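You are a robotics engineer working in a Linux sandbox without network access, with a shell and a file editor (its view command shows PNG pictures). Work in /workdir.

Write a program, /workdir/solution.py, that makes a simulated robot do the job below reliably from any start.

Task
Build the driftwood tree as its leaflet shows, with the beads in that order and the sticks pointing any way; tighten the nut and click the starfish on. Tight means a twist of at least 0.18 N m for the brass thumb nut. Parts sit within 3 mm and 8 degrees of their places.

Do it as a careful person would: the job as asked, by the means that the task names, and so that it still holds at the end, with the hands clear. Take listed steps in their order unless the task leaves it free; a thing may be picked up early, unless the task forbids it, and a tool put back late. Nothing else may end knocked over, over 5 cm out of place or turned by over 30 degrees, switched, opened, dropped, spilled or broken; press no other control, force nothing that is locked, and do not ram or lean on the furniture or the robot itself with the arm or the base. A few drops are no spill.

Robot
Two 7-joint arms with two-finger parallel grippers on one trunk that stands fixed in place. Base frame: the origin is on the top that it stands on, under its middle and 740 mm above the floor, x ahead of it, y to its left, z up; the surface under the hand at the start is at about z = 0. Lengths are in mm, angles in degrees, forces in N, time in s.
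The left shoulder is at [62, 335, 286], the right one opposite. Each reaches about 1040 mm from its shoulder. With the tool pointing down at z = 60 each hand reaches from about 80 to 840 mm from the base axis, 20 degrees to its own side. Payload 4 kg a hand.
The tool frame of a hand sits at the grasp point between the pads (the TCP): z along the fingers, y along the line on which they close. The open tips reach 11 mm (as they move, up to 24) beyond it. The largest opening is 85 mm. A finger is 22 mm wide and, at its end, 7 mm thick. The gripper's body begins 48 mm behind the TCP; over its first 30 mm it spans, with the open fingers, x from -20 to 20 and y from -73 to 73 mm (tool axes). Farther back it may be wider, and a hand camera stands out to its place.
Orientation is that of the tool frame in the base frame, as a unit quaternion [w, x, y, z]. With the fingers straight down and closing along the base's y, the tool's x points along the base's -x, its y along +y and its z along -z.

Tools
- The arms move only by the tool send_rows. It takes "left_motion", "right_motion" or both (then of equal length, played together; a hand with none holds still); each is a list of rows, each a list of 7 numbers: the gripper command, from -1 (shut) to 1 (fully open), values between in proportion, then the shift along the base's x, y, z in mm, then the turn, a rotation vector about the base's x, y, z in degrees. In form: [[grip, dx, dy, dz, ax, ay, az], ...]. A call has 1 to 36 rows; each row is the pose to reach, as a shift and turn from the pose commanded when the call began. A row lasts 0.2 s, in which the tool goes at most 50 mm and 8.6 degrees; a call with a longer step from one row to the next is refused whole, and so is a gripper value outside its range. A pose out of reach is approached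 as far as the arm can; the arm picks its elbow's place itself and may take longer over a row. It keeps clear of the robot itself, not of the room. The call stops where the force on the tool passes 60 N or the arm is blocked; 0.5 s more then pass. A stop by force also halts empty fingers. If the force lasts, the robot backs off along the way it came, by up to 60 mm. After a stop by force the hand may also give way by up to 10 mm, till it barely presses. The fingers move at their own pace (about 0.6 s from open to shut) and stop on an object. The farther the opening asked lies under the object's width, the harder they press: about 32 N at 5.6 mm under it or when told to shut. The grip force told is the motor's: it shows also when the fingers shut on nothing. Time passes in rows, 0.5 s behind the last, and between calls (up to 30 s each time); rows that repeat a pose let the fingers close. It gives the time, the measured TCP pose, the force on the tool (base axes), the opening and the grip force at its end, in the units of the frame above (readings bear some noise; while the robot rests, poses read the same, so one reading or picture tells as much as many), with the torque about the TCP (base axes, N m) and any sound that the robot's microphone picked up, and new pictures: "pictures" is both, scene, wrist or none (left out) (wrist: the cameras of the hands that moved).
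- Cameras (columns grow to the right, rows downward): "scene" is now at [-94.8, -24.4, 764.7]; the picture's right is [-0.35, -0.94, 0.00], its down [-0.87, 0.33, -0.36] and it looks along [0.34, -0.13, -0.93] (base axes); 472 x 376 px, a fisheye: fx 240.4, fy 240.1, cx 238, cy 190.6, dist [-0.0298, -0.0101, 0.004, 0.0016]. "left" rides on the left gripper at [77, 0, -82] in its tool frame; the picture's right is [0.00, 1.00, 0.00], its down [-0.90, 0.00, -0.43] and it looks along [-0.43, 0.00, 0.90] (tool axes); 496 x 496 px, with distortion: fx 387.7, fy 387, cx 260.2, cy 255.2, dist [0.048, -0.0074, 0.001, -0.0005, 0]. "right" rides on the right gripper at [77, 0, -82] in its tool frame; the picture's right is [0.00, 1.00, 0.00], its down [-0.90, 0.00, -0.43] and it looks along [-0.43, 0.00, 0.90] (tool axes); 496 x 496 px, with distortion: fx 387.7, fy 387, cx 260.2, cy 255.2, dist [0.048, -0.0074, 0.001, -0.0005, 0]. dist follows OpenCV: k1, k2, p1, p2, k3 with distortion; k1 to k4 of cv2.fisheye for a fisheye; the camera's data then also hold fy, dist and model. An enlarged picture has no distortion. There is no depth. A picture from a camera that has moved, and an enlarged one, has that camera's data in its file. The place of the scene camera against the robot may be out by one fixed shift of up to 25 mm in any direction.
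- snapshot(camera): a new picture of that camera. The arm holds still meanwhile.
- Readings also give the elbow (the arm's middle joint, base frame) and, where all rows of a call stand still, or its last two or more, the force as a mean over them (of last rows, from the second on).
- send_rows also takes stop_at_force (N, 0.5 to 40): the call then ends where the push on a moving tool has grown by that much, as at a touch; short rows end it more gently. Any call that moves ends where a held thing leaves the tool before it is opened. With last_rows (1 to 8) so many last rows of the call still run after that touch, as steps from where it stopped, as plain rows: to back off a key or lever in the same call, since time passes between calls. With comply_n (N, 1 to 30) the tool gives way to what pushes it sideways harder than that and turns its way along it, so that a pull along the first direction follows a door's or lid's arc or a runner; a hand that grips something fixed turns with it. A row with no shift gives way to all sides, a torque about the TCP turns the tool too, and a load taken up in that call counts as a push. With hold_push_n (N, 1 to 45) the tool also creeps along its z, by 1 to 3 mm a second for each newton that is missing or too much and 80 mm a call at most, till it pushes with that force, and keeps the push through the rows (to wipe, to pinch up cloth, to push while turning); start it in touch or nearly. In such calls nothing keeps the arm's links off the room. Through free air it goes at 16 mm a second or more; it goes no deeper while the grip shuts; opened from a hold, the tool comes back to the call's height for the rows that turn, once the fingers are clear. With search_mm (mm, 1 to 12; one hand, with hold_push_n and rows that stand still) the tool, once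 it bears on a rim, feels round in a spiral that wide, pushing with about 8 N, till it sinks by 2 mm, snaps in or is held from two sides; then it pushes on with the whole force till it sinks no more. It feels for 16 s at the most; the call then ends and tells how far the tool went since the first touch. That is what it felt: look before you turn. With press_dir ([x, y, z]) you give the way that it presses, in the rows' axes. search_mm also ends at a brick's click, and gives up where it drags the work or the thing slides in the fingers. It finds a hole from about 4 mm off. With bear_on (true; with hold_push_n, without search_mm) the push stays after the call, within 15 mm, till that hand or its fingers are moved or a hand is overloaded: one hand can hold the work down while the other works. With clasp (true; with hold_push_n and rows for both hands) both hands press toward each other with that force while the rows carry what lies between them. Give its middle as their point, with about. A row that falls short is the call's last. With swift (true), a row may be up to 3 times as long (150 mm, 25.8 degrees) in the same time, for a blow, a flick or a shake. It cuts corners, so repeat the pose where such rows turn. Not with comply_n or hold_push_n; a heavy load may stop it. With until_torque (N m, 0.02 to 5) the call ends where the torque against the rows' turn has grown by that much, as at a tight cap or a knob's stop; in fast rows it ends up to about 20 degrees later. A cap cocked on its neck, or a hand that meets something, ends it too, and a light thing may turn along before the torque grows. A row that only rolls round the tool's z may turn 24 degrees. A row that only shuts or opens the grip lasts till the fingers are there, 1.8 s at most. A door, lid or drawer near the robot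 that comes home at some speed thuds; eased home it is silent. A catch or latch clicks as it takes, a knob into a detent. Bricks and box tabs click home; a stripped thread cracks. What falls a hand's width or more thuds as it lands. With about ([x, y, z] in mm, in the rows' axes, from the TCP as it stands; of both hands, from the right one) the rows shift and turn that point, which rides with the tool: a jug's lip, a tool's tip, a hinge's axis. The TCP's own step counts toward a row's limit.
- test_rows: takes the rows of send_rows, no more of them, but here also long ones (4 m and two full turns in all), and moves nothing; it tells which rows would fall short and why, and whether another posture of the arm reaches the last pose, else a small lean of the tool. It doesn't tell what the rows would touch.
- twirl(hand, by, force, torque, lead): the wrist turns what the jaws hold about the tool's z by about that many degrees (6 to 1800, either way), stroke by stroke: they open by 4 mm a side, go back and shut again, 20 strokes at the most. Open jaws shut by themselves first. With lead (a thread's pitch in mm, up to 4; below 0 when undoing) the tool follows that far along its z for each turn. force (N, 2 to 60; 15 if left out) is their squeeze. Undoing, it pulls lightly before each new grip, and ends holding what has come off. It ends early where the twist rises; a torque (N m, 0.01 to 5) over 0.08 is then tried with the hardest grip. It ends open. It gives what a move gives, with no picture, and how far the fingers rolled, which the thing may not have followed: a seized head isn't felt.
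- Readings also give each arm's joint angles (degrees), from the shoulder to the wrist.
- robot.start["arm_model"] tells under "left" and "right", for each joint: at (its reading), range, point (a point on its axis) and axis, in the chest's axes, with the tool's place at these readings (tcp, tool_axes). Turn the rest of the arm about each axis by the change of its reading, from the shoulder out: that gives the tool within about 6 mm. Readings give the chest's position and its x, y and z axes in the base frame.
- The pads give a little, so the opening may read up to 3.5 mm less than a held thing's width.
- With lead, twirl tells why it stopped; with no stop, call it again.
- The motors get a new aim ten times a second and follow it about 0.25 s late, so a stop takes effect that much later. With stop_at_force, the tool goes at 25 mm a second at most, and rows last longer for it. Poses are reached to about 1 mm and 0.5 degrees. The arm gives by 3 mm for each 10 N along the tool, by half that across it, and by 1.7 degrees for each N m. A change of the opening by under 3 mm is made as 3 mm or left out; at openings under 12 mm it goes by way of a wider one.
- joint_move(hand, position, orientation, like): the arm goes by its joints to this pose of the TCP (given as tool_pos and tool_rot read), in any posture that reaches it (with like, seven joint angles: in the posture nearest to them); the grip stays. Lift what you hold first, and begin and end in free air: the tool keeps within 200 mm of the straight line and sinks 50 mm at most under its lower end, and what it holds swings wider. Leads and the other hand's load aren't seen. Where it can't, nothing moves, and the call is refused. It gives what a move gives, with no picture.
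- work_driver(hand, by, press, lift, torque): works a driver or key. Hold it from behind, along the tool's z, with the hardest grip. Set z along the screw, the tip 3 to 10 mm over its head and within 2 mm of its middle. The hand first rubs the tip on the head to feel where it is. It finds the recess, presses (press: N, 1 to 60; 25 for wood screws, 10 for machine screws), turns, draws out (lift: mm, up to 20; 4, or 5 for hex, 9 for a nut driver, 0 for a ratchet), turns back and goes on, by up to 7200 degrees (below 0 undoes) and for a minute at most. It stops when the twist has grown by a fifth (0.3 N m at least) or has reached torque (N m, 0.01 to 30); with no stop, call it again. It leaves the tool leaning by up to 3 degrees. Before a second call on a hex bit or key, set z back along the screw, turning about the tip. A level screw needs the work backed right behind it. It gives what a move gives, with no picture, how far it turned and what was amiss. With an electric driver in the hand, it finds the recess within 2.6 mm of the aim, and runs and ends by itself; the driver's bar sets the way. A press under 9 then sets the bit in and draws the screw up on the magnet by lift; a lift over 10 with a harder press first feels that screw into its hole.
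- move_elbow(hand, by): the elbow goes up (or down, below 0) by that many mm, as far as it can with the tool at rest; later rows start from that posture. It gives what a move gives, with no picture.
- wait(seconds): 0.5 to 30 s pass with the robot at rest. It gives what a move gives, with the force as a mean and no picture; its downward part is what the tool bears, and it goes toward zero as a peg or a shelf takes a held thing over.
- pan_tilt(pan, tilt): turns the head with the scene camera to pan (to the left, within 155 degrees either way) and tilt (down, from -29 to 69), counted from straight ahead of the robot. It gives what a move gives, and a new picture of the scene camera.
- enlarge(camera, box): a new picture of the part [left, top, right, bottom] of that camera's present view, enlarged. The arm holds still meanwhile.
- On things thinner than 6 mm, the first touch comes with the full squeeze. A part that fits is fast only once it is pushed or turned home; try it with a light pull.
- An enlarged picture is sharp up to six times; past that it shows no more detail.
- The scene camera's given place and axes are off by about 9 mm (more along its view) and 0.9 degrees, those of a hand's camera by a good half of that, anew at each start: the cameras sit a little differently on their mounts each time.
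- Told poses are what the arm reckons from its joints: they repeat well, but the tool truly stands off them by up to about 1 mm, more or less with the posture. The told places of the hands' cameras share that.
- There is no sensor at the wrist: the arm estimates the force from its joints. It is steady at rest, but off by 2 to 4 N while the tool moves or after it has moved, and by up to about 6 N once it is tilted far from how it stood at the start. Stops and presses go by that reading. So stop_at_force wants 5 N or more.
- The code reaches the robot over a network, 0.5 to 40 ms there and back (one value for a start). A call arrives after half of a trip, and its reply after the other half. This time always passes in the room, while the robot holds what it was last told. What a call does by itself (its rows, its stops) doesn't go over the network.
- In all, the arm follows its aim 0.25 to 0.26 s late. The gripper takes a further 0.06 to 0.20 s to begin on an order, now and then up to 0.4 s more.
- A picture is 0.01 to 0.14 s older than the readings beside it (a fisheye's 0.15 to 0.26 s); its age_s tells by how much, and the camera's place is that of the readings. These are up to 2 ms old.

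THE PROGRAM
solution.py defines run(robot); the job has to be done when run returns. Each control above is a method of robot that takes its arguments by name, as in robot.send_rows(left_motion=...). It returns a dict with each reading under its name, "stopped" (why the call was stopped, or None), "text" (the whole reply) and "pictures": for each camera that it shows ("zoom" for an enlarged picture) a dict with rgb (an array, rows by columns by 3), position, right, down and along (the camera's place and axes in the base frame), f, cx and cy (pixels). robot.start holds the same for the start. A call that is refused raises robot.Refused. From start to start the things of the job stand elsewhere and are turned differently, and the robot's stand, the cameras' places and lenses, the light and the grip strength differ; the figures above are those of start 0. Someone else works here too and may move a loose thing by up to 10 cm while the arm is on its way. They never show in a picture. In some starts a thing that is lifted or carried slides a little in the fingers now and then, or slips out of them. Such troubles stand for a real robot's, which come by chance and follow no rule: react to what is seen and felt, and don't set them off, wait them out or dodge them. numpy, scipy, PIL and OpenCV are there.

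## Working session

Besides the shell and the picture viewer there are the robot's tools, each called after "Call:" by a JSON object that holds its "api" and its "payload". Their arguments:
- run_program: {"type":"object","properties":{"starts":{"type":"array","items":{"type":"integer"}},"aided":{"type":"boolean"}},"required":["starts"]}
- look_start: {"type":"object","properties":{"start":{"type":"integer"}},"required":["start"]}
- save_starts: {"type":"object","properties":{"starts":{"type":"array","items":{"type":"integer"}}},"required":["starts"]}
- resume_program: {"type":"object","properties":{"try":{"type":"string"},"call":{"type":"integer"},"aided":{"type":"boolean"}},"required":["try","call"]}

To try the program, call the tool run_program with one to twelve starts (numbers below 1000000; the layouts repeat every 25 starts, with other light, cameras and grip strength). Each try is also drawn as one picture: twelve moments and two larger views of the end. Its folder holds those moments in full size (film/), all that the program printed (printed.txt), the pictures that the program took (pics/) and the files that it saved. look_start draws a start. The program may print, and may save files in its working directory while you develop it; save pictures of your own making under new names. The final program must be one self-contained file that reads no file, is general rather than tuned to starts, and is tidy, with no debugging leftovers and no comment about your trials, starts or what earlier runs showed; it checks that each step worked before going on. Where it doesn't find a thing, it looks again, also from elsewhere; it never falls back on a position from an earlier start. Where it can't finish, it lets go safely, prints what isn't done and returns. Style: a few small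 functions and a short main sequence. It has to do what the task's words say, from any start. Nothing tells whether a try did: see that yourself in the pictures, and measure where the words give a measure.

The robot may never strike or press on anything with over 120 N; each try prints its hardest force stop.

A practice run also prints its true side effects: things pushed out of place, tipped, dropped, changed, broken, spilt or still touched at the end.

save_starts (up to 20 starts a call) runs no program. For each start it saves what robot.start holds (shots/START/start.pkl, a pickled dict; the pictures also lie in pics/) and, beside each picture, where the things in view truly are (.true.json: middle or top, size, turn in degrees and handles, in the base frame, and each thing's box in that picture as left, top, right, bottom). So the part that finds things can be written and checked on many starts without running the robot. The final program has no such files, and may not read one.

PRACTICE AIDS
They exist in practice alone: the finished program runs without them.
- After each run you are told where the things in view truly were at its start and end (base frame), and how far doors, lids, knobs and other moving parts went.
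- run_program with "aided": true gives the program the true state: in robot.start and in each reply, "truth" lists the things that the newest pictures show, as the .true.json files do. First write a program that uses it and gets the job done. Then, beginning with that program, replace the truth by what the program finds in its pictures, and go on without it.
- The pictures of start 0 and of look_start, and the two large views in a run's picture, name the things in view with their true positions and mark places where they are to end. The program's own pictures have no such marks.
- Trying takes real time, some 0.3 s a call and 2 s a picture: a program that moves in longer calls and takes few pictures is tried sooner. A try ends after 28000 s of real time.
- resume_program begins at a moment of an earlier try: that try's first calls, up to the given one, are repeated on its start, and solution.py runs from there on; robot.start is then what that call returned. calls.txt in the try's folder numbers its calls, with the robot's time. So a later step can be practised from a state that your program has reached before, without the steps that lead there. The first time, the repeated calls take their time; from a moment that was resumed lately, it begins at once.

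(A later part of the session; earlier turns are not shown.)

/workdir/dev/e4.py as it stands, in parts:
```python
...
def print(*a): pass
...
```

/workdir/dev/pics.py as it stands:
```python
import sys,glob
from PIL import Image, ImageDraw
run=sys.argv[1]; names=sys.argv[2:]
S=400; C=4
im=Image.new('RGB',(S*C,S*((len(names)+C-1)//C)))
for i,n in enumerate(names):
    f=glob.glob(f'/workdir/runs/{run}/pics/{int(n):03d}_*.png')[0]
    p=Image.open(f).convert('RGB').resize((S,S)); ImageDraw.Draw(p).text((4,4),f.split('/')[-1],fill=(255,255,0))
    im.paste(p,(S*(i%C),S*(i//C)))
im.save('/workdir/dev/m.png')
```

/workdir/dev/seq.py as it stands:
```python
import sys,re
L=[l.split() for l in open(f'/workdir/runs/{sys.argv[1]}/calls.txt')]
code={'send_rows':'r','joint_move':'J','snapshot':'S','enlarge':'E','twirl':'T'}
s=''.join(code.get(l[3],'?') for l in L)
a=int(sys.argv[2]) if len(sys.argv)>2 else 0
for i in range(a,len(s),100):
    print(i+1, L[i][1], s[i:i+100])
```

View /workdir/dev/m_a.png

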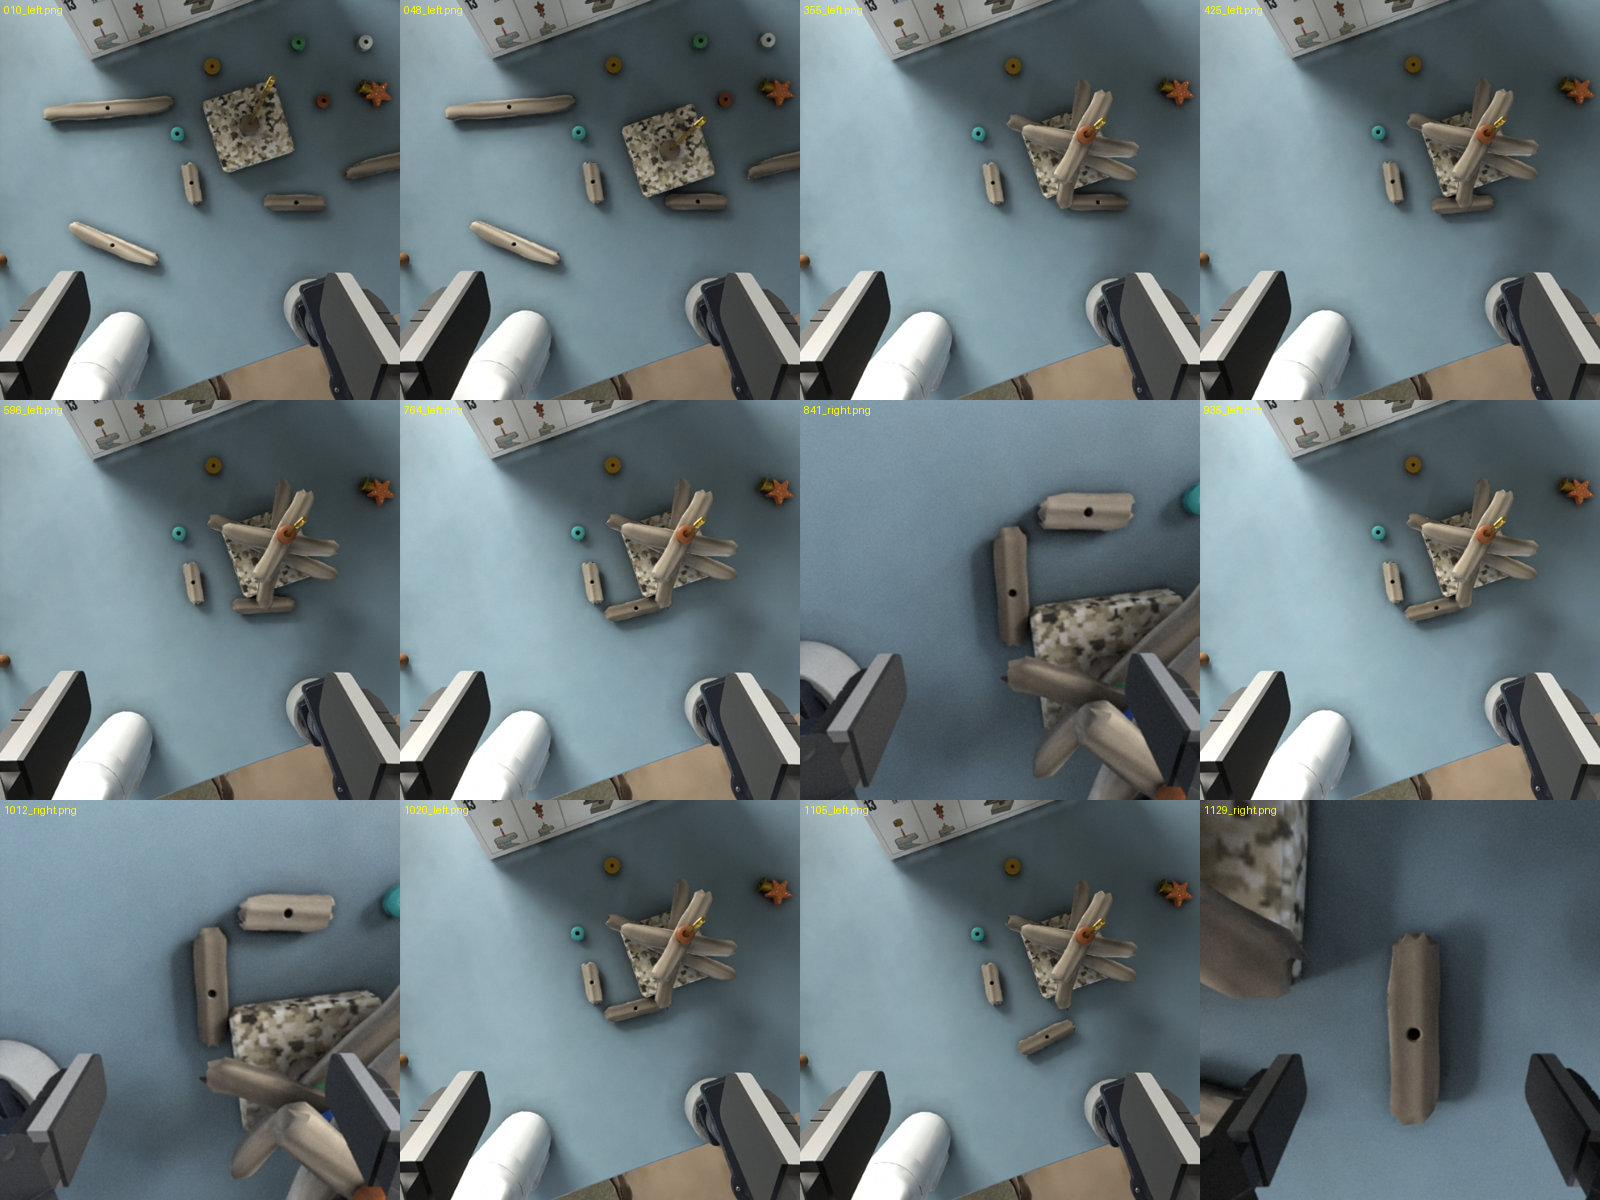

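```bash
cd /workdir; cat dev/build.sh dev/x.sh dev/wrap.py dev/ed.py; cat dev/e_sq.py; cat dev/check.py
```

```text
#!/bin/bash
cd /workdir
cat dev/src/*.py > solution.py
[ "$1" = dev ] && cat $2 dev/wrap.py >> solution.py
python3 -m py_compile solution.py && wc -l solution.py
#!/bin/bash
# x.sh extra.py RUN : dev build with RUN's state.pkl embedded
cd /workdir
python3 - "$1" "$2" <<'P'
import sys,zlib,base64
b=base64.b64encode(zlib.compress(open(f'runs/{sys.argv[2]}/state.pkl','rb').read())).decode()
open('/tmp/x.py','w').write(f'''
_S="{b}"
def load_state(robot):
    import zlib,base64,pickle
    s=pickle.loads(zlib.decompress(base64.b64decode(_S))); P={{p.name:p for p in ORDER}}
    if 'left' not in robot.start.get('pictures',{{}}) or 'right' not in robot.start['pictures']:
        robot.start['pictures']={{n:robot.snapshot(camera=n)['pictures'][n] for n in ('left','right')}}
    b=Bench(robot)
    for h,(t,m) in zip(b.hands,s['hands']):
        h.tint,h.mount=t,m
        if h.opening<70: h.grip=h.opening/42.5-1
    b.fitted={{P[k]:v for k,v in s['fitted'].items()}}; b.loose={{P[k]:Place(*v) for k,v in s['loose'].items()}}; b.foot=Place(*s['foot'])
    b.scenery=ROBOT+[Block(m,t) for m,t in s['scenery'][s.get('nrobot',3):]]; b.edge=Block(s['edge'],0); b.fixtures=ROBOT+[Block(m,t) for m,t in s['fixtures']] if 'fixtures' in s else b.scenery+[b.edge]
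    return b
'''+open(sys.argv[1]).read())
P
dev/build.sh dev /tmp/x.py


# ---- dev wrapper
import pickle as _pk, traceback as _tb, sys as _sys, time as _time
QUIET=globals().get("QUIET",False); _LOG=open('log.pkls','wb'); _OUT=open('dev.txt','w')
np.set_printoptions(suppress=True,linewidth=300)
def dbg(*a): _OUT.write(' '.join(str(np.round(x,1)) if isinstance(x,(float,np.ndarray)) else str(x) for x in a)+'\n'); _OUT.flush()
_N=[0]
def _chain():
    f=_sys._getframe(2); n=[]
    while f and len(n)<5:
        if f.f_code.co_name not in('do','send','_do','_look','_run','run','<module>','<listcomp>'): n.append(f.f_code.co_name)
        if f.f_code.co_name=='_run': break
        f=f.f_back
    return '<'.join(n)
_do0=Hand.do
def _do(self,control,**k):
    _N[0]+=1; r0=[None]; note=self.note
    def n2(r): r0[0]=r; note(r)
    self.note=n2
    try: return _do0(self,control,**k)
    finally:
        del self.note; r=r0[0]
        if r is None: dbg(_N[0],_chain(),'REFUSED')
        else:
            ex=[l for l in r['text'].split('\n') if not l.startswith(('left_','right_','time','chest','head')) and 'joints allow' not in l]
            dbg(_N[0],self.name[0],_chain(),'t',r['time'],self.position,'w',float(self.opening),'F',self.force,'q',np.round(self.joints).astype(int),' | '.join(ex)[:400])
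Hand.do=_do
_look0=Hand.look
def _look(self,*a):
    _N[0]+=1; v=_look0(self,*a)
    _pk.dump(dict(n=_N[0],tag=_chain(),hand=self.name,picture=v.picture,pose=v.pose,opening=v.opening,tint=self.tint,mount=self.mount.copy(),args=a,load=None if self.load is None else (self.load.part.name,self.load.origin.tilt,self.load.point)),_LOG)
    return v
Hand.look=_look
_go0=Bench.go
def _go(self,st):
    dbg('   stance',st.hand.name,'cost',float(st.cost),'head',float(st.heading),'tilt',st.tilt,st.position,np.round(st.top.joints).astype(int)); return _go0(self,st)
Bench.go=_go
_init0=Setback.__init__
def _init(self,*a): _init0(self,*a); dbg('   SETBACK',*a); (_N[0]<0 or not QUIET) and print(_N[0],*a)
Setback.__init__=_init
def save_state(b):
    _pk.dump(dict(hands=[(h.tint,h.mount) for h in b.hands],fitted={p.name:v for p,v in b.fitted.items()},loose={p.name:tuple(v) for p,v in b.loose.items()},foot=tuple(b.foot),
       scenery=[(k.distance==0,k.top) for k in b.scenery],edge=b.edge.distance==0,nrobot=len(ROBOT),fixtures=[(k.distance==0,k.top) for k in (b.fixtures or [])[len(ROBOT):]]),open('state.pkl','wb'))
_B=[]; _binit=Bench.__init__
def _bi(self,*a): _binit(self,*a); _B.append(self)
Bench.__init__=_bi
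def _trace(name):
    f=globals()[name]
    def g(*a):
        r=f(*a); dbg('   ',name,*([r[1]] if name=='sight_rod' else r if name=='fit_mount' else [r])); return r
    globals()[name]=g
for _n in ('fit_mount','find_hole','sight_rod','tops_the_tree','find_rings','press_star'): _trace(_n)
_real_run=run
def _run(robot):
    try: _real_run(robot)
    except Exception: print(_tb.format_exc()[-250:]); dbg(_tb.format_exc())
    finally:
        _LOG.close(); dbg('rss',__import__('resource').getrusage(0).ru_maxrss//1024); save_state(_B[-1])
run=_run
def sub(f,a,b):
    s=open(f).read(); assert s.count(a)==1,(f,a,s.count(a)); open(f,'w').write(s.replace(a,b))
def between(f,a,b,new):
    s=open(f).read(); i=s.index(a); j=s.index(b,i) if b else len(s); open(f,'w').write(s[:i]+new+s[j:])
A,B,C,D,E,F,G,H,Z=['/workdir/dev/src/'+n+'.py' for n in 'a_head b_view c_find d_table e_plan f_hand g_bench h_steps z_run'.split()]
def tell(robot,tag):
    r=robot.snapshot(camera='scene')
    print(tag,[(t['centre'],t['yaw'],t['tilt']) for t in r['truth'] if 'starfish' in t['name'] or 'foot' in t['name']])
def over(bench,height,opening,heading):
    target = at_height(bench.foot.xy, height)
    hand = bench.go(cheapest(find_stance(hand, bench.scenery, target, [heading,heading+180], 0) for hand in bench.hands))
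    hand.set_opening(opening); return hand
def pinch(robot,b,heading,force):
    p=at_height(b.foot.xy,250+finger_reach(9))
    hand=over(b,p[2],70,heading); hand.move(p+32*UP); g=hand.lower(p,8); hand.set_opening(0)
    print('heading',heading,'gap',round(g,1),'w',hand.opening,hand.force)
    if force:
        hand.lower(p-12*UP,force); print(' pushed',hand.position,hand.heard,hand.opening)
    hand.set_opening(70); hand.rise(); b.park(hand); tell(robot,' ')
def run(robot):
    b=load_state(robot); print(b.foot)
    for h in b.hands: h.rise()
    f=b.foot.heading
    for k,force in ((0,0),(90,0),(135,0),(170,0),(225,0),(270,18),(315,0)): pinch(robot,b,f+k,force)
# check.py RUNPREFIX : per run: snaps, pinch widths, tight stops, setbacks, rss
import glob,sys,re
for f in sorted(glob.glob(f'/workdir/runs/{sys.argv[1]}*/dev.txt')):
    t=open(f).read(); L=t.split('\n')
    print(f.split('/')[-2][9:],'snaps',t.count('heard: snap'),'presses',t.count('    press_star'),'tight',sum('torque asked' in l for l in [l for l in L if ' twirl' in l][-2:]),'slips',t.count('slipped'),'setbacks',t.count('SETBACK'),*re.findall(r'rss \d+',t))
```

```bash
cd /workdir; python3 dev/pics.py 053_start823 271 273 287 300 370 372 386 398 462 479 502 504 536 538 583 608; python3 dev/seq.py 053_start801; python3 dev/seq.py 053_start803;  python3 dev/seq.py 053_start816; python3 dev/seq.py 053_start808; python3 dev/seq.py 053_start813; python3 dev/seq.py 053_start800
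```

```text
1 0.8 rrJrJSJSJSJSJSrJJSJSJSJSJSJJErErJErErJErErJJErErJErErJErErJJrrSrSrrrrrJrEErrrrrrrEJJrrSrSrrrrrJJrEEr
101 210.8 rrrrrrEJrrSrSrrrrrJJJJJJJrEErrrrrrrEJrrSrSrrrrrJJJrEErrrrrrrEJrrSrSrrrrrJJJrEErrrrrrrEJrrSrSrrrrrJJJ
201 377.1 rEErrrrrrrEJJrrSrSrrrrrJJJJJJJrEErrrrrrrEJrrSrSrrrrrJJrEErrrrrrrEJJrrrSrrrrrrrJJSJSJSJSJSrJJSJSJSJSJ
301 537.3 SJrrSrSrrrrrJJJJJJJrrrrJrrSrSrrrrrJJJrEErrrrrrrEJrrSrSrrrrrJJrEErrrrrrrEJJrrSrSrrrrrJJJJJrrrrJrrSrSr
401 708.4 rrrrJJrEErrrrrrrEJJrrSrSrrrrrJJrEErrrrrrrrEJJrrErrTrTrTrTTrJrrSrSrrrrrJJrrrrJrrSrSrrrrrJJJJJJJrErrrr
501 1045.8 rrrrJJrrrrrrrrrJ
1 0.8 rrJrJSJSJSJSJSrJJSJSJSJSJSJErErJErErJErErJJErErJErErJErErJrrSrSrrrrrJJrEErrrrrrrEJrrSrSrrrrrJJrEErrr
101 205.6 rrrrEJJrrSrSrrrrrJJJJJrEErrrrrrrEJrrSrSrrrrrJJrEErrrrrrrEJrrSrSrrrrrJJJrEErrrrrrrEJrrSrSrrrrrJJrEErr
201 351.6 rrrrrEJrrSrSrrrJJSJSJSJSJSrJJSJSJSJSJSJrrSrSrrrrrJJJrrrrJJrrSrSrrrrrJJrEErrrrrrrEJrrSrSrrrrrJJrEErrr
301 518.4 rrrrEJJrrSrSrrrrrJJrrrrJJrrSrSrrrrrJJJrEErrrrrrrEJrrSrSrrrrrJJrEErrrrrrrEJJrrSrSrrrrrJJJJrrrrJrrSrSr
401 677.7 rrrrJJJJJJJrEErrrrrrrEJJrrSrSrrrrrJJrEErrrrrrrrEJJrrErrTrTrTrTTrJrrSrSrrrrrJJJJJJrrrrJJrrSrSrrrrrJJJ
501 1044.2 JJrErrrrrrrrJJrrrrrrrrrJ
1 1.2 rrJrJSJSJSJSJSrJJSJSJSJSJSJErErJErErJErErJJErErJErErJErErJJrrSrSrrrrrJJJJrEErrrrrrrrrrEJrrSrSrrrrrJJ
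101 195.2 rEErrrrrrrEJrrSrSrrrrrJJJrrrrJrrSrSrrrrrJJJJJJJrEErrrrrrrEJJrrSrSrrrrrJJrEErrrrrrrEJrrSrSrrrrrJJrrrr
201 367.4 JJrrSrSrrrrrJJJJJJJrEErrrrrrrEJJrrSrSrrrrrJJJJJrEErrrrrrrEJJrrSrSrrrrrrrrJJSJSJSJSJSrJJSJSJSJSJSJrrS
301 542.5 rSrrrrrJJJJJrrrrJrrSrSrrrrrJrEErrrrrrrEJrrSrSrrrrrJJJrEErrrrrrrEJJrrSrSrrrrrJJJrEErrrrrrrEJrrSrSrrrr
401 692.0 rJrEErrrrrrrEJrrSrSrrrrrJJrEErrrrrrrEJJrrSrSrrrrrJJJrEErrrrrrrrEJrrErrTrTrTrTTrJJrrSrSrrrrrJJJJJJJrE
501 1018.6 rrrrrrrrJJrrrrrrrrrJ
1 1.3 rrJJSJSJSJSJSrJJSJSJSJSJSJErErJErErJErErJJErErJErErJErErJJrrSrSrrrrrJJJJJJJrEErrrrrrrEJJrrSrSrrrrrJJ
101 219.7 JJJJJrEErrrrrrrEJJrrSrSrrrrrJJJJrEErrrrrrrrEJrrSrSrrrrrJJJJrEErrrrrrrEJrrSrSrrrrrJJJJJrrrrJJrrSrSrrr
201 386.6 rrJJJrEErrrrrrrEJrrSrSrrrrrJJJJJJJrEErrrrrrrEJrrrSrrrrrJJJrrrrrJrrSrSrrrrrJJJJJJJrEErrrrrrrEJrrSrSrr
301 552.4 rrrJJrEErrrrrrrEJrrSrSrrrrrJJJJJJJrEErrrrrrrEJrrSrSrrrrrJJJJJrEErrrrrrrEJrrSrSrrrrrJrEErrrrrrrEJJrrS
401 707.7 rSrrrrrJJJJJrEErrrrrrrrEJrrErrTrTrTrTTrJrrSrSrrrrrJJJJrrrrJJrrSrSrrrrrJJJJJJJrErrrrrrrrJrrrrrrrrrJ
1 1.2 rJrJSJSJSJSJSrJJSJSJSJSJSJJErErJErrJSJSJSJSJSrJJSJSJSJSJSJJErErJErErJErErJJErErJErErJErErJrrSrSrrrrr
101 231.1 JJJJJrrrrJrrSrSrrrrrJJJrEErrrrrrrEJJrrSrSrrrrrJrEErrrrrrrEJrrSrSrrrrrJJrEErrrrrrrEJrrSrSrrrrrJJJrEEr
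201 376.4 rrrrrrEJJrrSrSrrrrrJJJrEErrrrrrrEJrrSrSrrrrrJJJJrEErrrrrrrEJrrSrSrrrrrJJJrEErrrrrrrEJrrSrSrrrrrJJJrE
301 518.4 ErrrrrrrEJJrrSrSrrrrrJJJJJrEErrrrrrrEJrrSrSrrrrrJJJrEErrrrrrrEJrrSrSrrrrrJJrrrrJJrrSrSrrrrrJJrEErrrr
401 667.6 rrrEJJrrSrSrrrrrJJrEErrrrrrrrEJrrErrTrTrTrTTrJrrSrSrrrrrJJJJrErrrrrrrrJrrrrrrrrrJ
1 0.7 rrJrJSJSJSJSJSrJJSJSJSJSJSJErErJErErJErErJJErErJErErJErErJrrSrSrrrrrJJJrEErrrrrrrEJJrrSrSrrrrrJJJrEE
101 198.9 rrrrrrrEJJrrSrSrrrrrJJJJrrrrJrrSrSrrrrrJJJJJJJrEErrrrrrrEJJrrSrSrrrrrJJJrEErrrrrrrEJrrSrSrrrrrJJrrrr
201 380.2 JJrrSrSrrrrrJJJrEErrrrrrrEJrrSrSrrrrrJJrEErrrrrrrEJrrSrSrrrrrJJJJJJJrEErrrrrrrEJrrSrSrrrrrJJJJrEErrr
301 528.1 rrrrEJJrrSrSrrrrrJJrEErrrrrrrEJrrSrSrrrrrJJJJJrEErrrrrrrEJJrrrSrrrrrJJJrEErrrrrrrEJJrrSrSrrrrrJrEErr
401 672.4 rrrrrrEJrrErrTrTrTrTTrJrrSrSrrrrrJJJJrrrrJrrSrSrrrrrJJJJJrErrrrrrrrJrrrrrrrrrJ
```

View /workdir/dev/m.png

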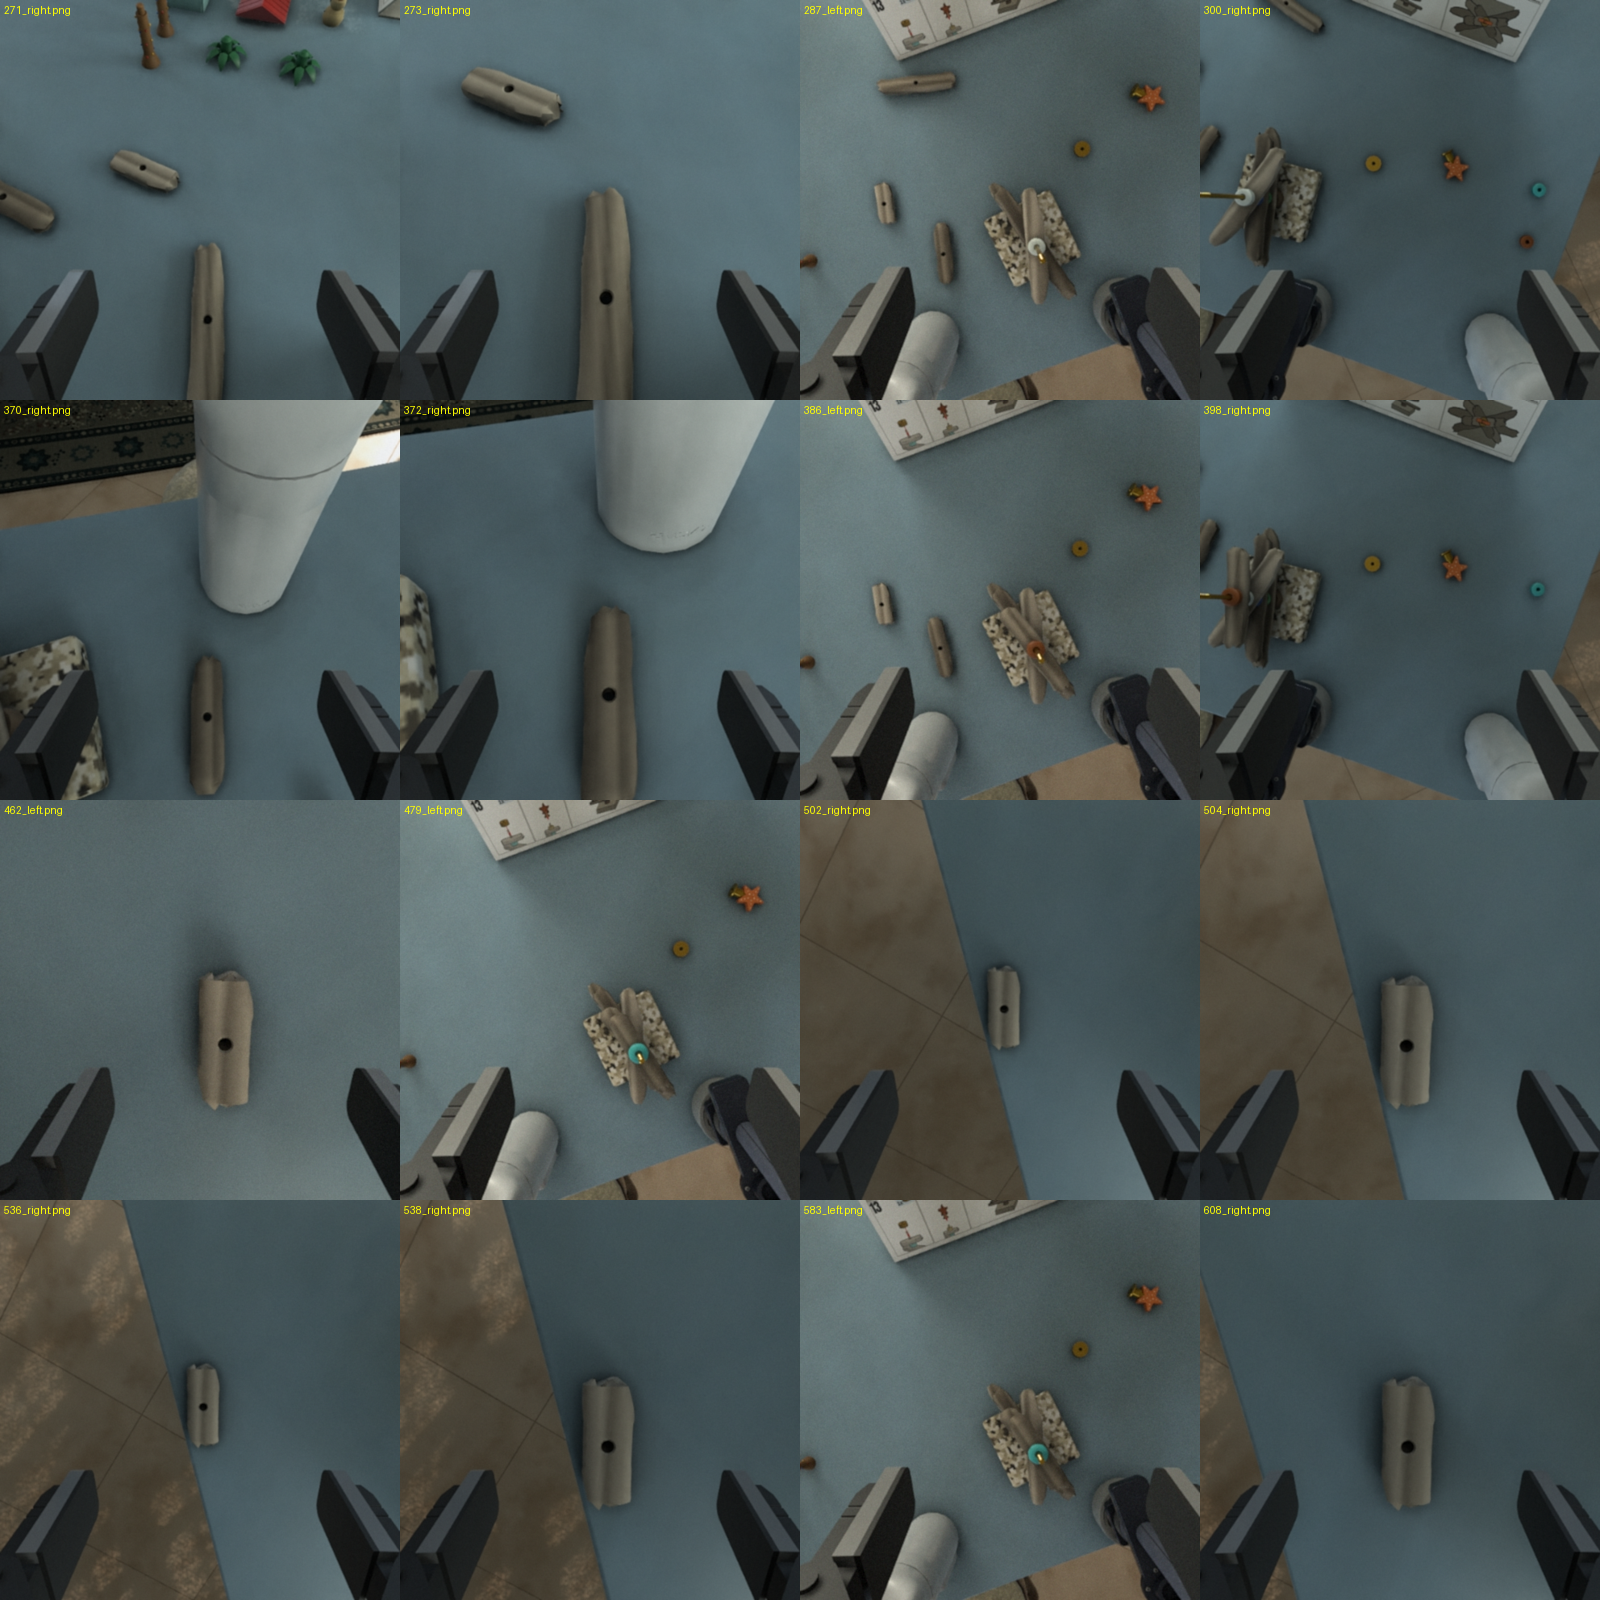

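```bash
cd /workdir; for n in 462_left 502_right 608_right; do python3 -c "
import json;d=json.load(open('runs/053_start823/pics/$n.json'));print(d['position'],d['along'])"; done; cat dev/slips.py; grep -n "hop" runs/052_start704/dev.txt | sed -n 20,40p | cut -c1-200
```

```text
[258.3, 334.7, 168.0] [0.1979, -0.0323, -0.9797]
[283.7, -360.0, 273.5] [0.1922, -0.0466, -0.9802]
[298.2, -301.8, 168.7] [0.1955, -0.0373, -0.98]
import glob,re,sys,collections,pickle,os
tot=collections.Counter(); sl=collections.Counter()
for f in sorted(glob.glob('/workdir/runs/0[2-9]*/dev.txt')):
    run=f.split('/')[-2]
    if int(run[:3])<int(sys.argv[1]) or not os.path.exists(f.replace('dev.txt','log.pkl')): continue
    L={e['n']:e for e in pickle.load(open(f.replace('dev.txt','log.pkl'),'rb'))}
    names="longest green long blue longish white shortish brown short teal shortest nut star".split(); k=0; out=[]; n=0
    for l in open(f):
        m=re.match(r'\s+top share (.*) ([\d.]+)$',l)
        if m and float(m[2])>25: k=min(k+1,12)
        m=re.match(r'(\d+) ([lr]) (\S+) t ([\d.]+) \[(.*?)\] w ([\d.]+)',l)
        if not m: continue
        t=float(m[4]); w=float(m[6])
        if m[3].startswith('set_opening<pick') and 10<w<35.5: t0=t; w0=w; n+=1; cls='star' if k==12 else 'nut' if k==11 else 'bead' if k%2 else 'stick'; tot[cls]+=1
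        if 'left the tool' in l: sl[cls]+=1; out.append('%s#%d(w%.0f/%.0f dt%.1f z%.0f %s)'%(names[k],n,w0,wl,t-t0,float(m[5].split()[2]),m[3].split('<')[0]))
        wl=w
    print(run,n,*out)
print(tot,sl)
67:58 l hop<swing<go<_go<pick t 147.3 [438.5 334.9 360. ] w 85.1 F [0.7 1.5 1.6] q [  63   31   54   87   23   90 -110] 
77:69 l hop<swing<go<_go<locate_rod t 161.1 [482.2 214.8 369.6] w 26.1 F [0.3 1.2 0.9] q [  61   26   24   84   37   90 -116] 
78:70 l hop<swing<go<_go<locate_rod t 163.2 [424.5  41.5 362.2] w 26.1 F [0.  1.  0.6] q [  64   29   -5   80   48   96 -121] 
79:71 l hop<swing<go<_go<locate_rod t 164.7 [335.8 -53.2 360. ] w 26.1 F [0.7 1.1 0.7] q [  68   32  -24   77   54  102 -124] 
93:83 l hop<swing<park<go<_go t 188.7 [330.2 560.2 460.4] w 56.1 F [-1.8 -0.5 -0.8] q [ -9 -13  31  93  -2  75  20] 
94:84 r hop<swing<go<_go<pick t 193.0 [ 469.1 -143.8  360.3] w 85.1 F [ 2.2 -0.2  0.7] q [-34  22 -38  96 -40  71 104] 
104:95 r hop<swing<go<_go<locate_rod t 205.9 [350.8 -56.5 359.5] w 24.1 F [1.2 0.  0.8] q [-18  22 -38  96 -36  80 111] 
118:107 r hop<swing<park<go<_go t 226.2 [ 329.3 -559.9  459.6] w 54.1 F [2.2 0.1 0. ] q [-49 -10   2  93 -13  76  32] 
119:108 l hop<swing<go<_go<pick t 230.2 [ 211.2 -201.   359.3] w 56.1 F [ 0.3 -0.6 -1.5] q [ 62  32 -23  55  11  90  13] 
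129:119 l hop<swing<go<_go<come_down t 246.1 [399.  -71.  384.4] w 26.1 F [ 0.4 -1.4 -2.4] q [ 30  28 -33  60  12  89  31] 
130:120 l hop<swing<go<_go<come_down t 248.2 [492.9 102.9 388.7] w 26.1 F [-0.3 -0.2 -0.7] q [ -2  26 -45  66  14  88  48] 
131:121 l hop<swing<go<_go<come_down t 250.3 [495.5 276.3 371.5] w 26.1 F [ 0.8 -0.6 -1.6] q [-33  25 -59  75  17  88  66] 
132:122 l hop<swing<go<_go<come_down t 251.6 [469.7 351.2 359.7] w 26.1 F [ 0.4 -0.9 -2.8] q [-48  25 -64  80  17  88  76] 
138:127 l hop<swing<go<_go<pick t 269.5 [470.1 339.3 360.1] w 41.9 F [ 1.3 -0.7  1.9] q [  61   30   52   87   25   85 -106] 
148:138 l hop<swing<go<_go<locate_rod t 284.0 [481.1 199.6 370.4] w 26.1 F [0.3 1.4 0.5] q [  63   28   27   81   36   91 -112] 
149:139 l hop<swing<go<_go<locate_rod t 285.9 [426.1  47.  366.4] w 26.1 F [ 0.7  0.9 -0.9] q [  66   29    0   78   46   97 -118] 
150:140 l hop<swing<go<_go<locate_rod t 287.6 [336.3 -53.3 359.8] w 26.1 F [-0.2  0.9  0. ] q [  68   32  -23   77   54  102 -124] 
164:152 l hop<swing<park<go<_go t 310.3 [330.1 560.4 459.8] w 56.1 F [ 0.5  0.2 -0.3] q [ -8 -14  31  94  -1  75  20] 
165:153 r hop<swing<go<_go<pick t 314.5 [ 451.9 -216.   360.4] w 54.1 F [2.1 1.1 0.6] q [-41  45 -63  74 -10  95 102] 
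175:164 r hop<swing<go<_go<locate_rod t 328.1 [363.1 -67.2 361.3] w 23.1 F [ 1.9  0.6 -1.2] q [-20  24 -39  93 -34  82 111] 
176:165 r hop<swing<go<_go<locate_rod t 328.9 [351.  -57.1 360.5] w 23.1 F [3.9 1.9 0.8] q [-18  22 -38  95 -36  81 111] 
```

```bash
cd /workdir; cat > dev/t_edge.py <<'E'
import glob,re,sys,pickle,os,numpy as np,cv2
MID=np.array([400.,-100.]);H=840;ST=3
allv=[];tt=[]
for f in sorted(sum([glob.glob(f'/workdir/runs/{r}*/dev.txt') for r in sys.argv[1:]],[])):
    sp=f.replace('dev.txt','state.pkl')
    if not os.path.exists(sp): continue
    s=pickle.load(open(sp,'rb')); e=s['edge']
    D=ST*cv2.distanceTransform(np.uint8(~e),cv2.DIST_L2,5)
    d=lambda p:D[tuple(np.clip(np.rint((p[:2]-MID+H)/ST),0,560).astype(int))]
    held=False; out=[]; carry=[]; last=None
    for l in open(f):
        m=re.match(r'(\d+) ([lr]) (\S+) t ([\d.]+) \[(.*?)\] w ([\d.]+)',l)
        if not m: continue
        p=np.array(m[5].split(),float); w=float(m[6]); t=float(m[4])
        if m[3].startswith('set_opening<pick') and 10<w<35.5: held=True; carry=[(d(p),p)]; last=t; t0=t
        elif held:
            if m[3].startswith('hop'): carry.append((d(p),p)); tt.append((t-last,d(p),p[2]))
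            last=t
            if w<8 or w>37 or 'let_go' in m[3] or 'start_on_rod' in m[3]:
                held=False; k=min(carry,key=lambda c:c[0]); allv.append((k[0],carry[0][0],carry[-1][0],max(c[1][2] for c in carry),t-t0))
                if k[0]<min(carry[0][0],carry[-1][0],120)-20: out.append('%s:%d%s'%(m[1],k[0],k[1].astype(int)))
    print(f.split('/')[-2],*out)
a=np.array(allv); print(len(a),'min dist pct',np.percentile(a[:,0],[1,5,10,25,50]),'start',np.percentile(a[:,1],[1,5,10,25,50]),'top z',np.percentile(a[:,3],[50,75,90,99]),'time',np.percentile(a[:,4],[10,50,90]))
t=np.array(tt); print([(k,round(t[t[:,1]<k,0].sum()/t[:,0].sum(),3)) for k in (1,50,100,150,200)])
E
python3 dev/t_edge.py 045 050 052
```

```text
045_start500
045_start501
045_start503
045_start507
045_start508
045_start509
045_start510
045_start512
045_start513
045_start514
045_start516 108:93[ 172 -514  408]
045_start519 130:72[ 342 -429  445]
050_start602
050_start604
050_start605
050_start606
050_start611
050_start615
050_start617
050_start618
050_start621
050_start623
050_start624
052_start702
052_start704
052_start705
052_start711
052_start712
052_start715
052_start717
052_start718
052_start720
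052_start721
052_start722 128:63[628 197 444]
052_start724
586 min dist pct [ 38.55        81.         102.         153.         238.18139648] start [ 38.55        87.         106.5        171.75       253.77209473] top z [375.7  398.8  439.55 536.36] time [ 8.1  10.6  19.85]
[(1, np.float64(0.0)), (50, np.float64(0.0)), (100, np.float64(0.008)), (150, np.float64(0.034)), (200, np.float64(0.096))]
```

```bash
cd /workdir; grep -n "hop<swing<go<_go<locate_rod\|hop<swing<go<_go<come_down\|set_opening<pick.* w 2" runs/050_start623/dev.txt | tail -42 | cut -c1-170; python3 - <<'E'
import pickle,numpy as np
s=pickle.load(open('runs/050_start623/state.pkl','rb')); e=~s['edge']; c=np.argwhere(e)*3+np.array([400,-100])-840
print(c.min(0),c.max(0),s['foot'])
E
python3 dev/seq.py 053_start823 395 | head -2; sed -n 410,432p runs/053_start823/calls.txt
```

```text
346:330 r hop<swing<go<_go<locate_rod t 559.2 [406.6 129.1 424.9] w 26.4 F [-2.4  0.8 -0.3] q [ 17  40 -33  49 -26  92  98] 
347:331 r hop<swing<go<_go<locate_rod t 561.0 [320.   99.2 400.8] w 26.4 F [-0.2  2.1  0.8] q [ 13  29 -32  74 -33  83 104] 
348:332 r hop<swing<go<_go<locate_rod t 562.4 [177.2 100.6 360.1] w 26.4 F [ 0.   0.7 -1. ] q [ 22  26 -33  89 -36  79 108] 
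369:353 r set_opening<pick<fetch<thread<fit t 586.6 [ 341.7 -328.1   24.5] w 23.5 F [-1.8  1.6  0.5] q [-61  65 -42 112   4  50 129] 
372:355 r hop<swing<go<_go<locate_rod t 591.5 [ 371.2 -207.3  353.2] w 23.5 F [-0.9  1.9  0.2] q [-47  30 -54  93 -22  90 114] 
373:356 r hop<swing<go<_go<locate_rod t 593.5 [335.9 -69.7 353.5] w 23.5 F [ 0.3  1.  -0.3] q [-19  28 -45  91 -28  85 111] 
374:357 r hop<swing<go<_go<locate_rod t 595.4 [243.1  52.3 356.3] w 23.5 F [-0.9  0.2  0.5] q [  8  26 -37  90 -34  81 109] 
375:358 r hop<swing<go<_go<locate_rod t 596.7 [177.2 100.9 360.1] w 23.5 F [-0.7  0.5  0.2] q [ 22  26 -32  89 -37  79 108] 
397:380 l set_opening<pick<fetch<thread<fit t 627.0 [311.3 324.7  26.4] w 26.7 F [-0.8 -0.3  1. ] q [-34  50 -54 128  54  49 130] 
400:382 l hop<swing<go<_go<come_down t 633.4 [339.  324.1 326.9] w 26.7 F [ 0.  -0.2  0.7] q [-45  22 -62  92  10  98 151] 
401:383 l hop<swing<go<_go<come_down t 635.4 [356.7 318.6 311.1] w 26.7 F [ 0.5  0.8 -0.2] q [-28  20 -32  90   1  96 142] 
402:384 l hop<swing<go<_go<come_down t 637.4 [385.1 322.1 311.8] w 26.7 F [-0.5 -0.4 -0.8] q [ -9  18  -2  89  -9  94 133] 
403:385 l hop<swing<go<_go<come_down t 639.5 [418.2 336.6 332.6] w 26.7 F [-0.9 -1.3 -0.8] q [ 11  15  29  88 -17  92 123] 
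404:386 l hop<swing<go<_go<come_down t 640.9 [440.7 352.3 360.1] w 26.7 F [-1.3 -0.9 -1.3] q [ 20  13  45  87 -22  90 116] 
418:401 r set_opening<pick<fetch<thread<fit t 668.6 [441.7 337.5  25.1] w 26.1 F [-1.9  2.8  0.4] q [ 48  64   1  77 -94  32 124] 
456:439 l set_opening<pick<fetch<thread<fit t 741.7 [439.6 336.4  24.6] w 26.1 F [-0.6  0.5  2.1] q [  53   64   40  100    6   54 -128] 
459:441 l hop<swing<go<_go<locate_rod t 747.0 [445.8 360.5 338.4] w 26.1 F [-0.3 -0.8  0.7] q [ 43  25  38  85  18  90 -80] 
460:442 l hop<swing<go<_go<locate_rod t 749.3 [454.1 354.8 327.4] w 26.1 F [0.2 0.1 0. ] q [ 27  21  24  83  12  90 -48] 
461:443 l hop<swing<go<_go<locate_rod t 751.6 [452.7 323.5 319.1] w 26.1 F [-0.4 -0.4 -0.2] q [ 12  19   7  82   7  89 -16] 
462:444 l hop<swing<go<_go<locate_rod t 753.9 [430.4 262.5 304.1] w 26.1 F [0.6 1.2 1.2] q [  0  20 -12  84   2  89  15] 
463:445 l hop<swing<go<_go<locate_rod t 756.1 [374.7 186.5 293. ] w 26.1 F [ 0.7  0.7 -0.4] q [-10  24 -35  88  -3  89  46] 
465:446 l hop<swing<go<_go<locate_rod t 758.0 [315.  139.8 298.5] w 0.0 F [-0.6 -1.7  0.7] q [-18  26 -51  94  -6  87  68] stopped (left hand): the held thing left the to
500:482 l set_opening<pick<fetch<thread<fit t 822.2 [481.8 272.2  25.4] w 26.7 F [-0.3  1.1  1.5] q [ 38  45  41 114 -46  34 -11] 
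503:484 l hop<swing<go<_go<come_down t 828.7 [451.2 250.5 362. ] w 26.7 F [1.3 0.5 0.7] q [ 64  19  71  85 -14  86 -60] 
504:485 l hop<swing<go<_go<come_down t 830.7 [429.6 220.8 361. ] w 26.7 F [1.3 1.  1.5] q [ 72  20  74  86 -14  88 -86] 
505:486 l hop<swing<go<_go<come_down t 832.5 [409.9 198.9 360. ] w 26.7 F [1.  0.8 0.6] q [  76   19   73   87  -13   89 -108] 
519:501 r set_opening<pick<fetch<thread<fit t 861.4 [414.4 187.8  25. ] w 26.4 F [-1.9  2.1  0.1] q [ 45  59  16  96 -96  56 145] 
522:503 r hop<swing<go<_go<locate_rod t 866.4 [296.8 171.5 384.9] w 26.1 F [-0.8  2.9 -0.5] q [ 37  24  -2  83 -53  74 101] 
523:504 r hop<swing<go<_go<locate_rod t 868.3 [190.4 111.8 364. ] w 26.1 F [-0.7  1.2  0.2] q [ 24  25 -29  88 -39  79 107] 
524:505 r hop<swing<go<_go<locate_rod t 869.1 [177.1 100.1 359.8] w 26.1 F [-0.8  0.7 -0.1] q [ 24  25 -30  90 -38  80 109] 
546:527 l set_opening<pick<fetch<thread<fit t 895.1 [281.8 -26.5  25.2] w 26.7 F [-0.5 -0.1  0.4] q [ 42  42 -23 111  30  32  20] 
549:529 l hop<swing<go<_go<locate_rod t 900.1 [209.9  58.1 376.2] w 26.7 F [ 0.8 -1.1 -0.6] q [ 45  -2 -18  95   3  84  19] 
550:530 l hop<swing<go<_go<locate_rod t 901.6 [167.7 106.  360.1] w 26.7 F [ 1.8 -1.5  0.7] q [ 62  -9  -1 105   0  84  12] 
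591:569 l hop<swing<go<_go<come_down t 1139.4 [ 426.5 -216.9  348.7] w 32.8 F [ 0.9 -0.2  0. ] q [ 51  37  15  54 -36  78  63] 
592:570 l hop<swing<go<_go<come_down t 1141.5 [ 468.4 -304.4  360.1] w 32.8 F [-0.1  0.4  0.2] q [ 64  44  34  43 -41  70  35] 
609:587 r hop<swing<go<_go<locate_rod t 1173.7 [ 483.1 -250.9  354.6] w 33.1 F [-2.   1.2 -0.7] q [-44  43 -57  73 -13  92  76] 
610:588 r hop<swing<go<_go<locate_rod t 1175.6 [ 469.5 -174.3  357.3] w 33.1 F [-0.7  0.2 -1.8] q [-33  40 -52  74 -16  90  52] 
611:589 r hop<swing<go<_go<locate_rod t 1177.6 [ 439.5 -100.2  359.6] w 33.1 F [-0.6  0.4 -2.6] q [-21  36 -47  76 -21  88  27] 
612:590 r hop<swing<go<_go<locate_rod t 1179.6 [393.8 -33.  360.9] w 33.1 F [-0.4 -0.4 -0.6] q [-10  33 -42  79 -24  86   2] 
613:591 r hop<swing<go<_go<locate_rod t 1181.5 [333.1  25.  360.9] w 33.1 F [-0.4  0.3 -2.1] q [  1  30 -38  81 -28  84 -23] 
614:592 r hop<swing<go<_go<locate_rod t 1183.5 [260.5  69.8 361.1] w 33.1 F [ 0.2  1.3 -1.6] q [ 12  27 -35  85 -32  81 -49] 
615:593 r hop<swing<go<_go<locate_rod t 1185.6 [180.6  99.3 359.7] w 33.1 F [ 0.3  0.7 -2.1] q [ 23  25 -33  88 -34  79 -75] 
[ -59 -412] [736 740] (array([167.23827022, 106.87943782]), 6)
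396 680.1 rrrJJJrEErrrrrrrEJrrSrSrrrrrJJJJJrrJSJSJSJSJSrJJSJSJSJSJSJrrSrSrrrJJSJSJSJSJSrJJSJSJSJSJSJrrSrSrrrJJ
496 862.0 SJSJSJSJSrJJSJSJSJSJSrJrrrrrrrrrrJJSJSJSJSJSrJJSJSJSJSJSJrrSrSrrrrrJJJJrrrrJrrSrSrrrrrJJJrEErrrrrrrE
410 697.9 s send_rows
411 699.4 s send_rows
412 699.4 s enlarge
413 702.5 s joint_move
414 703.4 s send_rows
415 705.5 s send_rows
416 705.5 s snapshot
417 706.8 s send_rows
418 706.8 s snapshot
419 708.5 s send_rows
420 709.2 s send_rows
421 710.5 s send_rows
422 711.6 s send_rows
423 714.6 s send_rows
424 718.8 s joint_move
425 720.7 s joint_move
426 722.6 s joint_move
427 724.5 s joint_move
428 726.1 s joint_move
429 727.0 s send_rows
430 728.1 s send_rows
431 732.2 s joint_move
432 732.2 s snapshot
```

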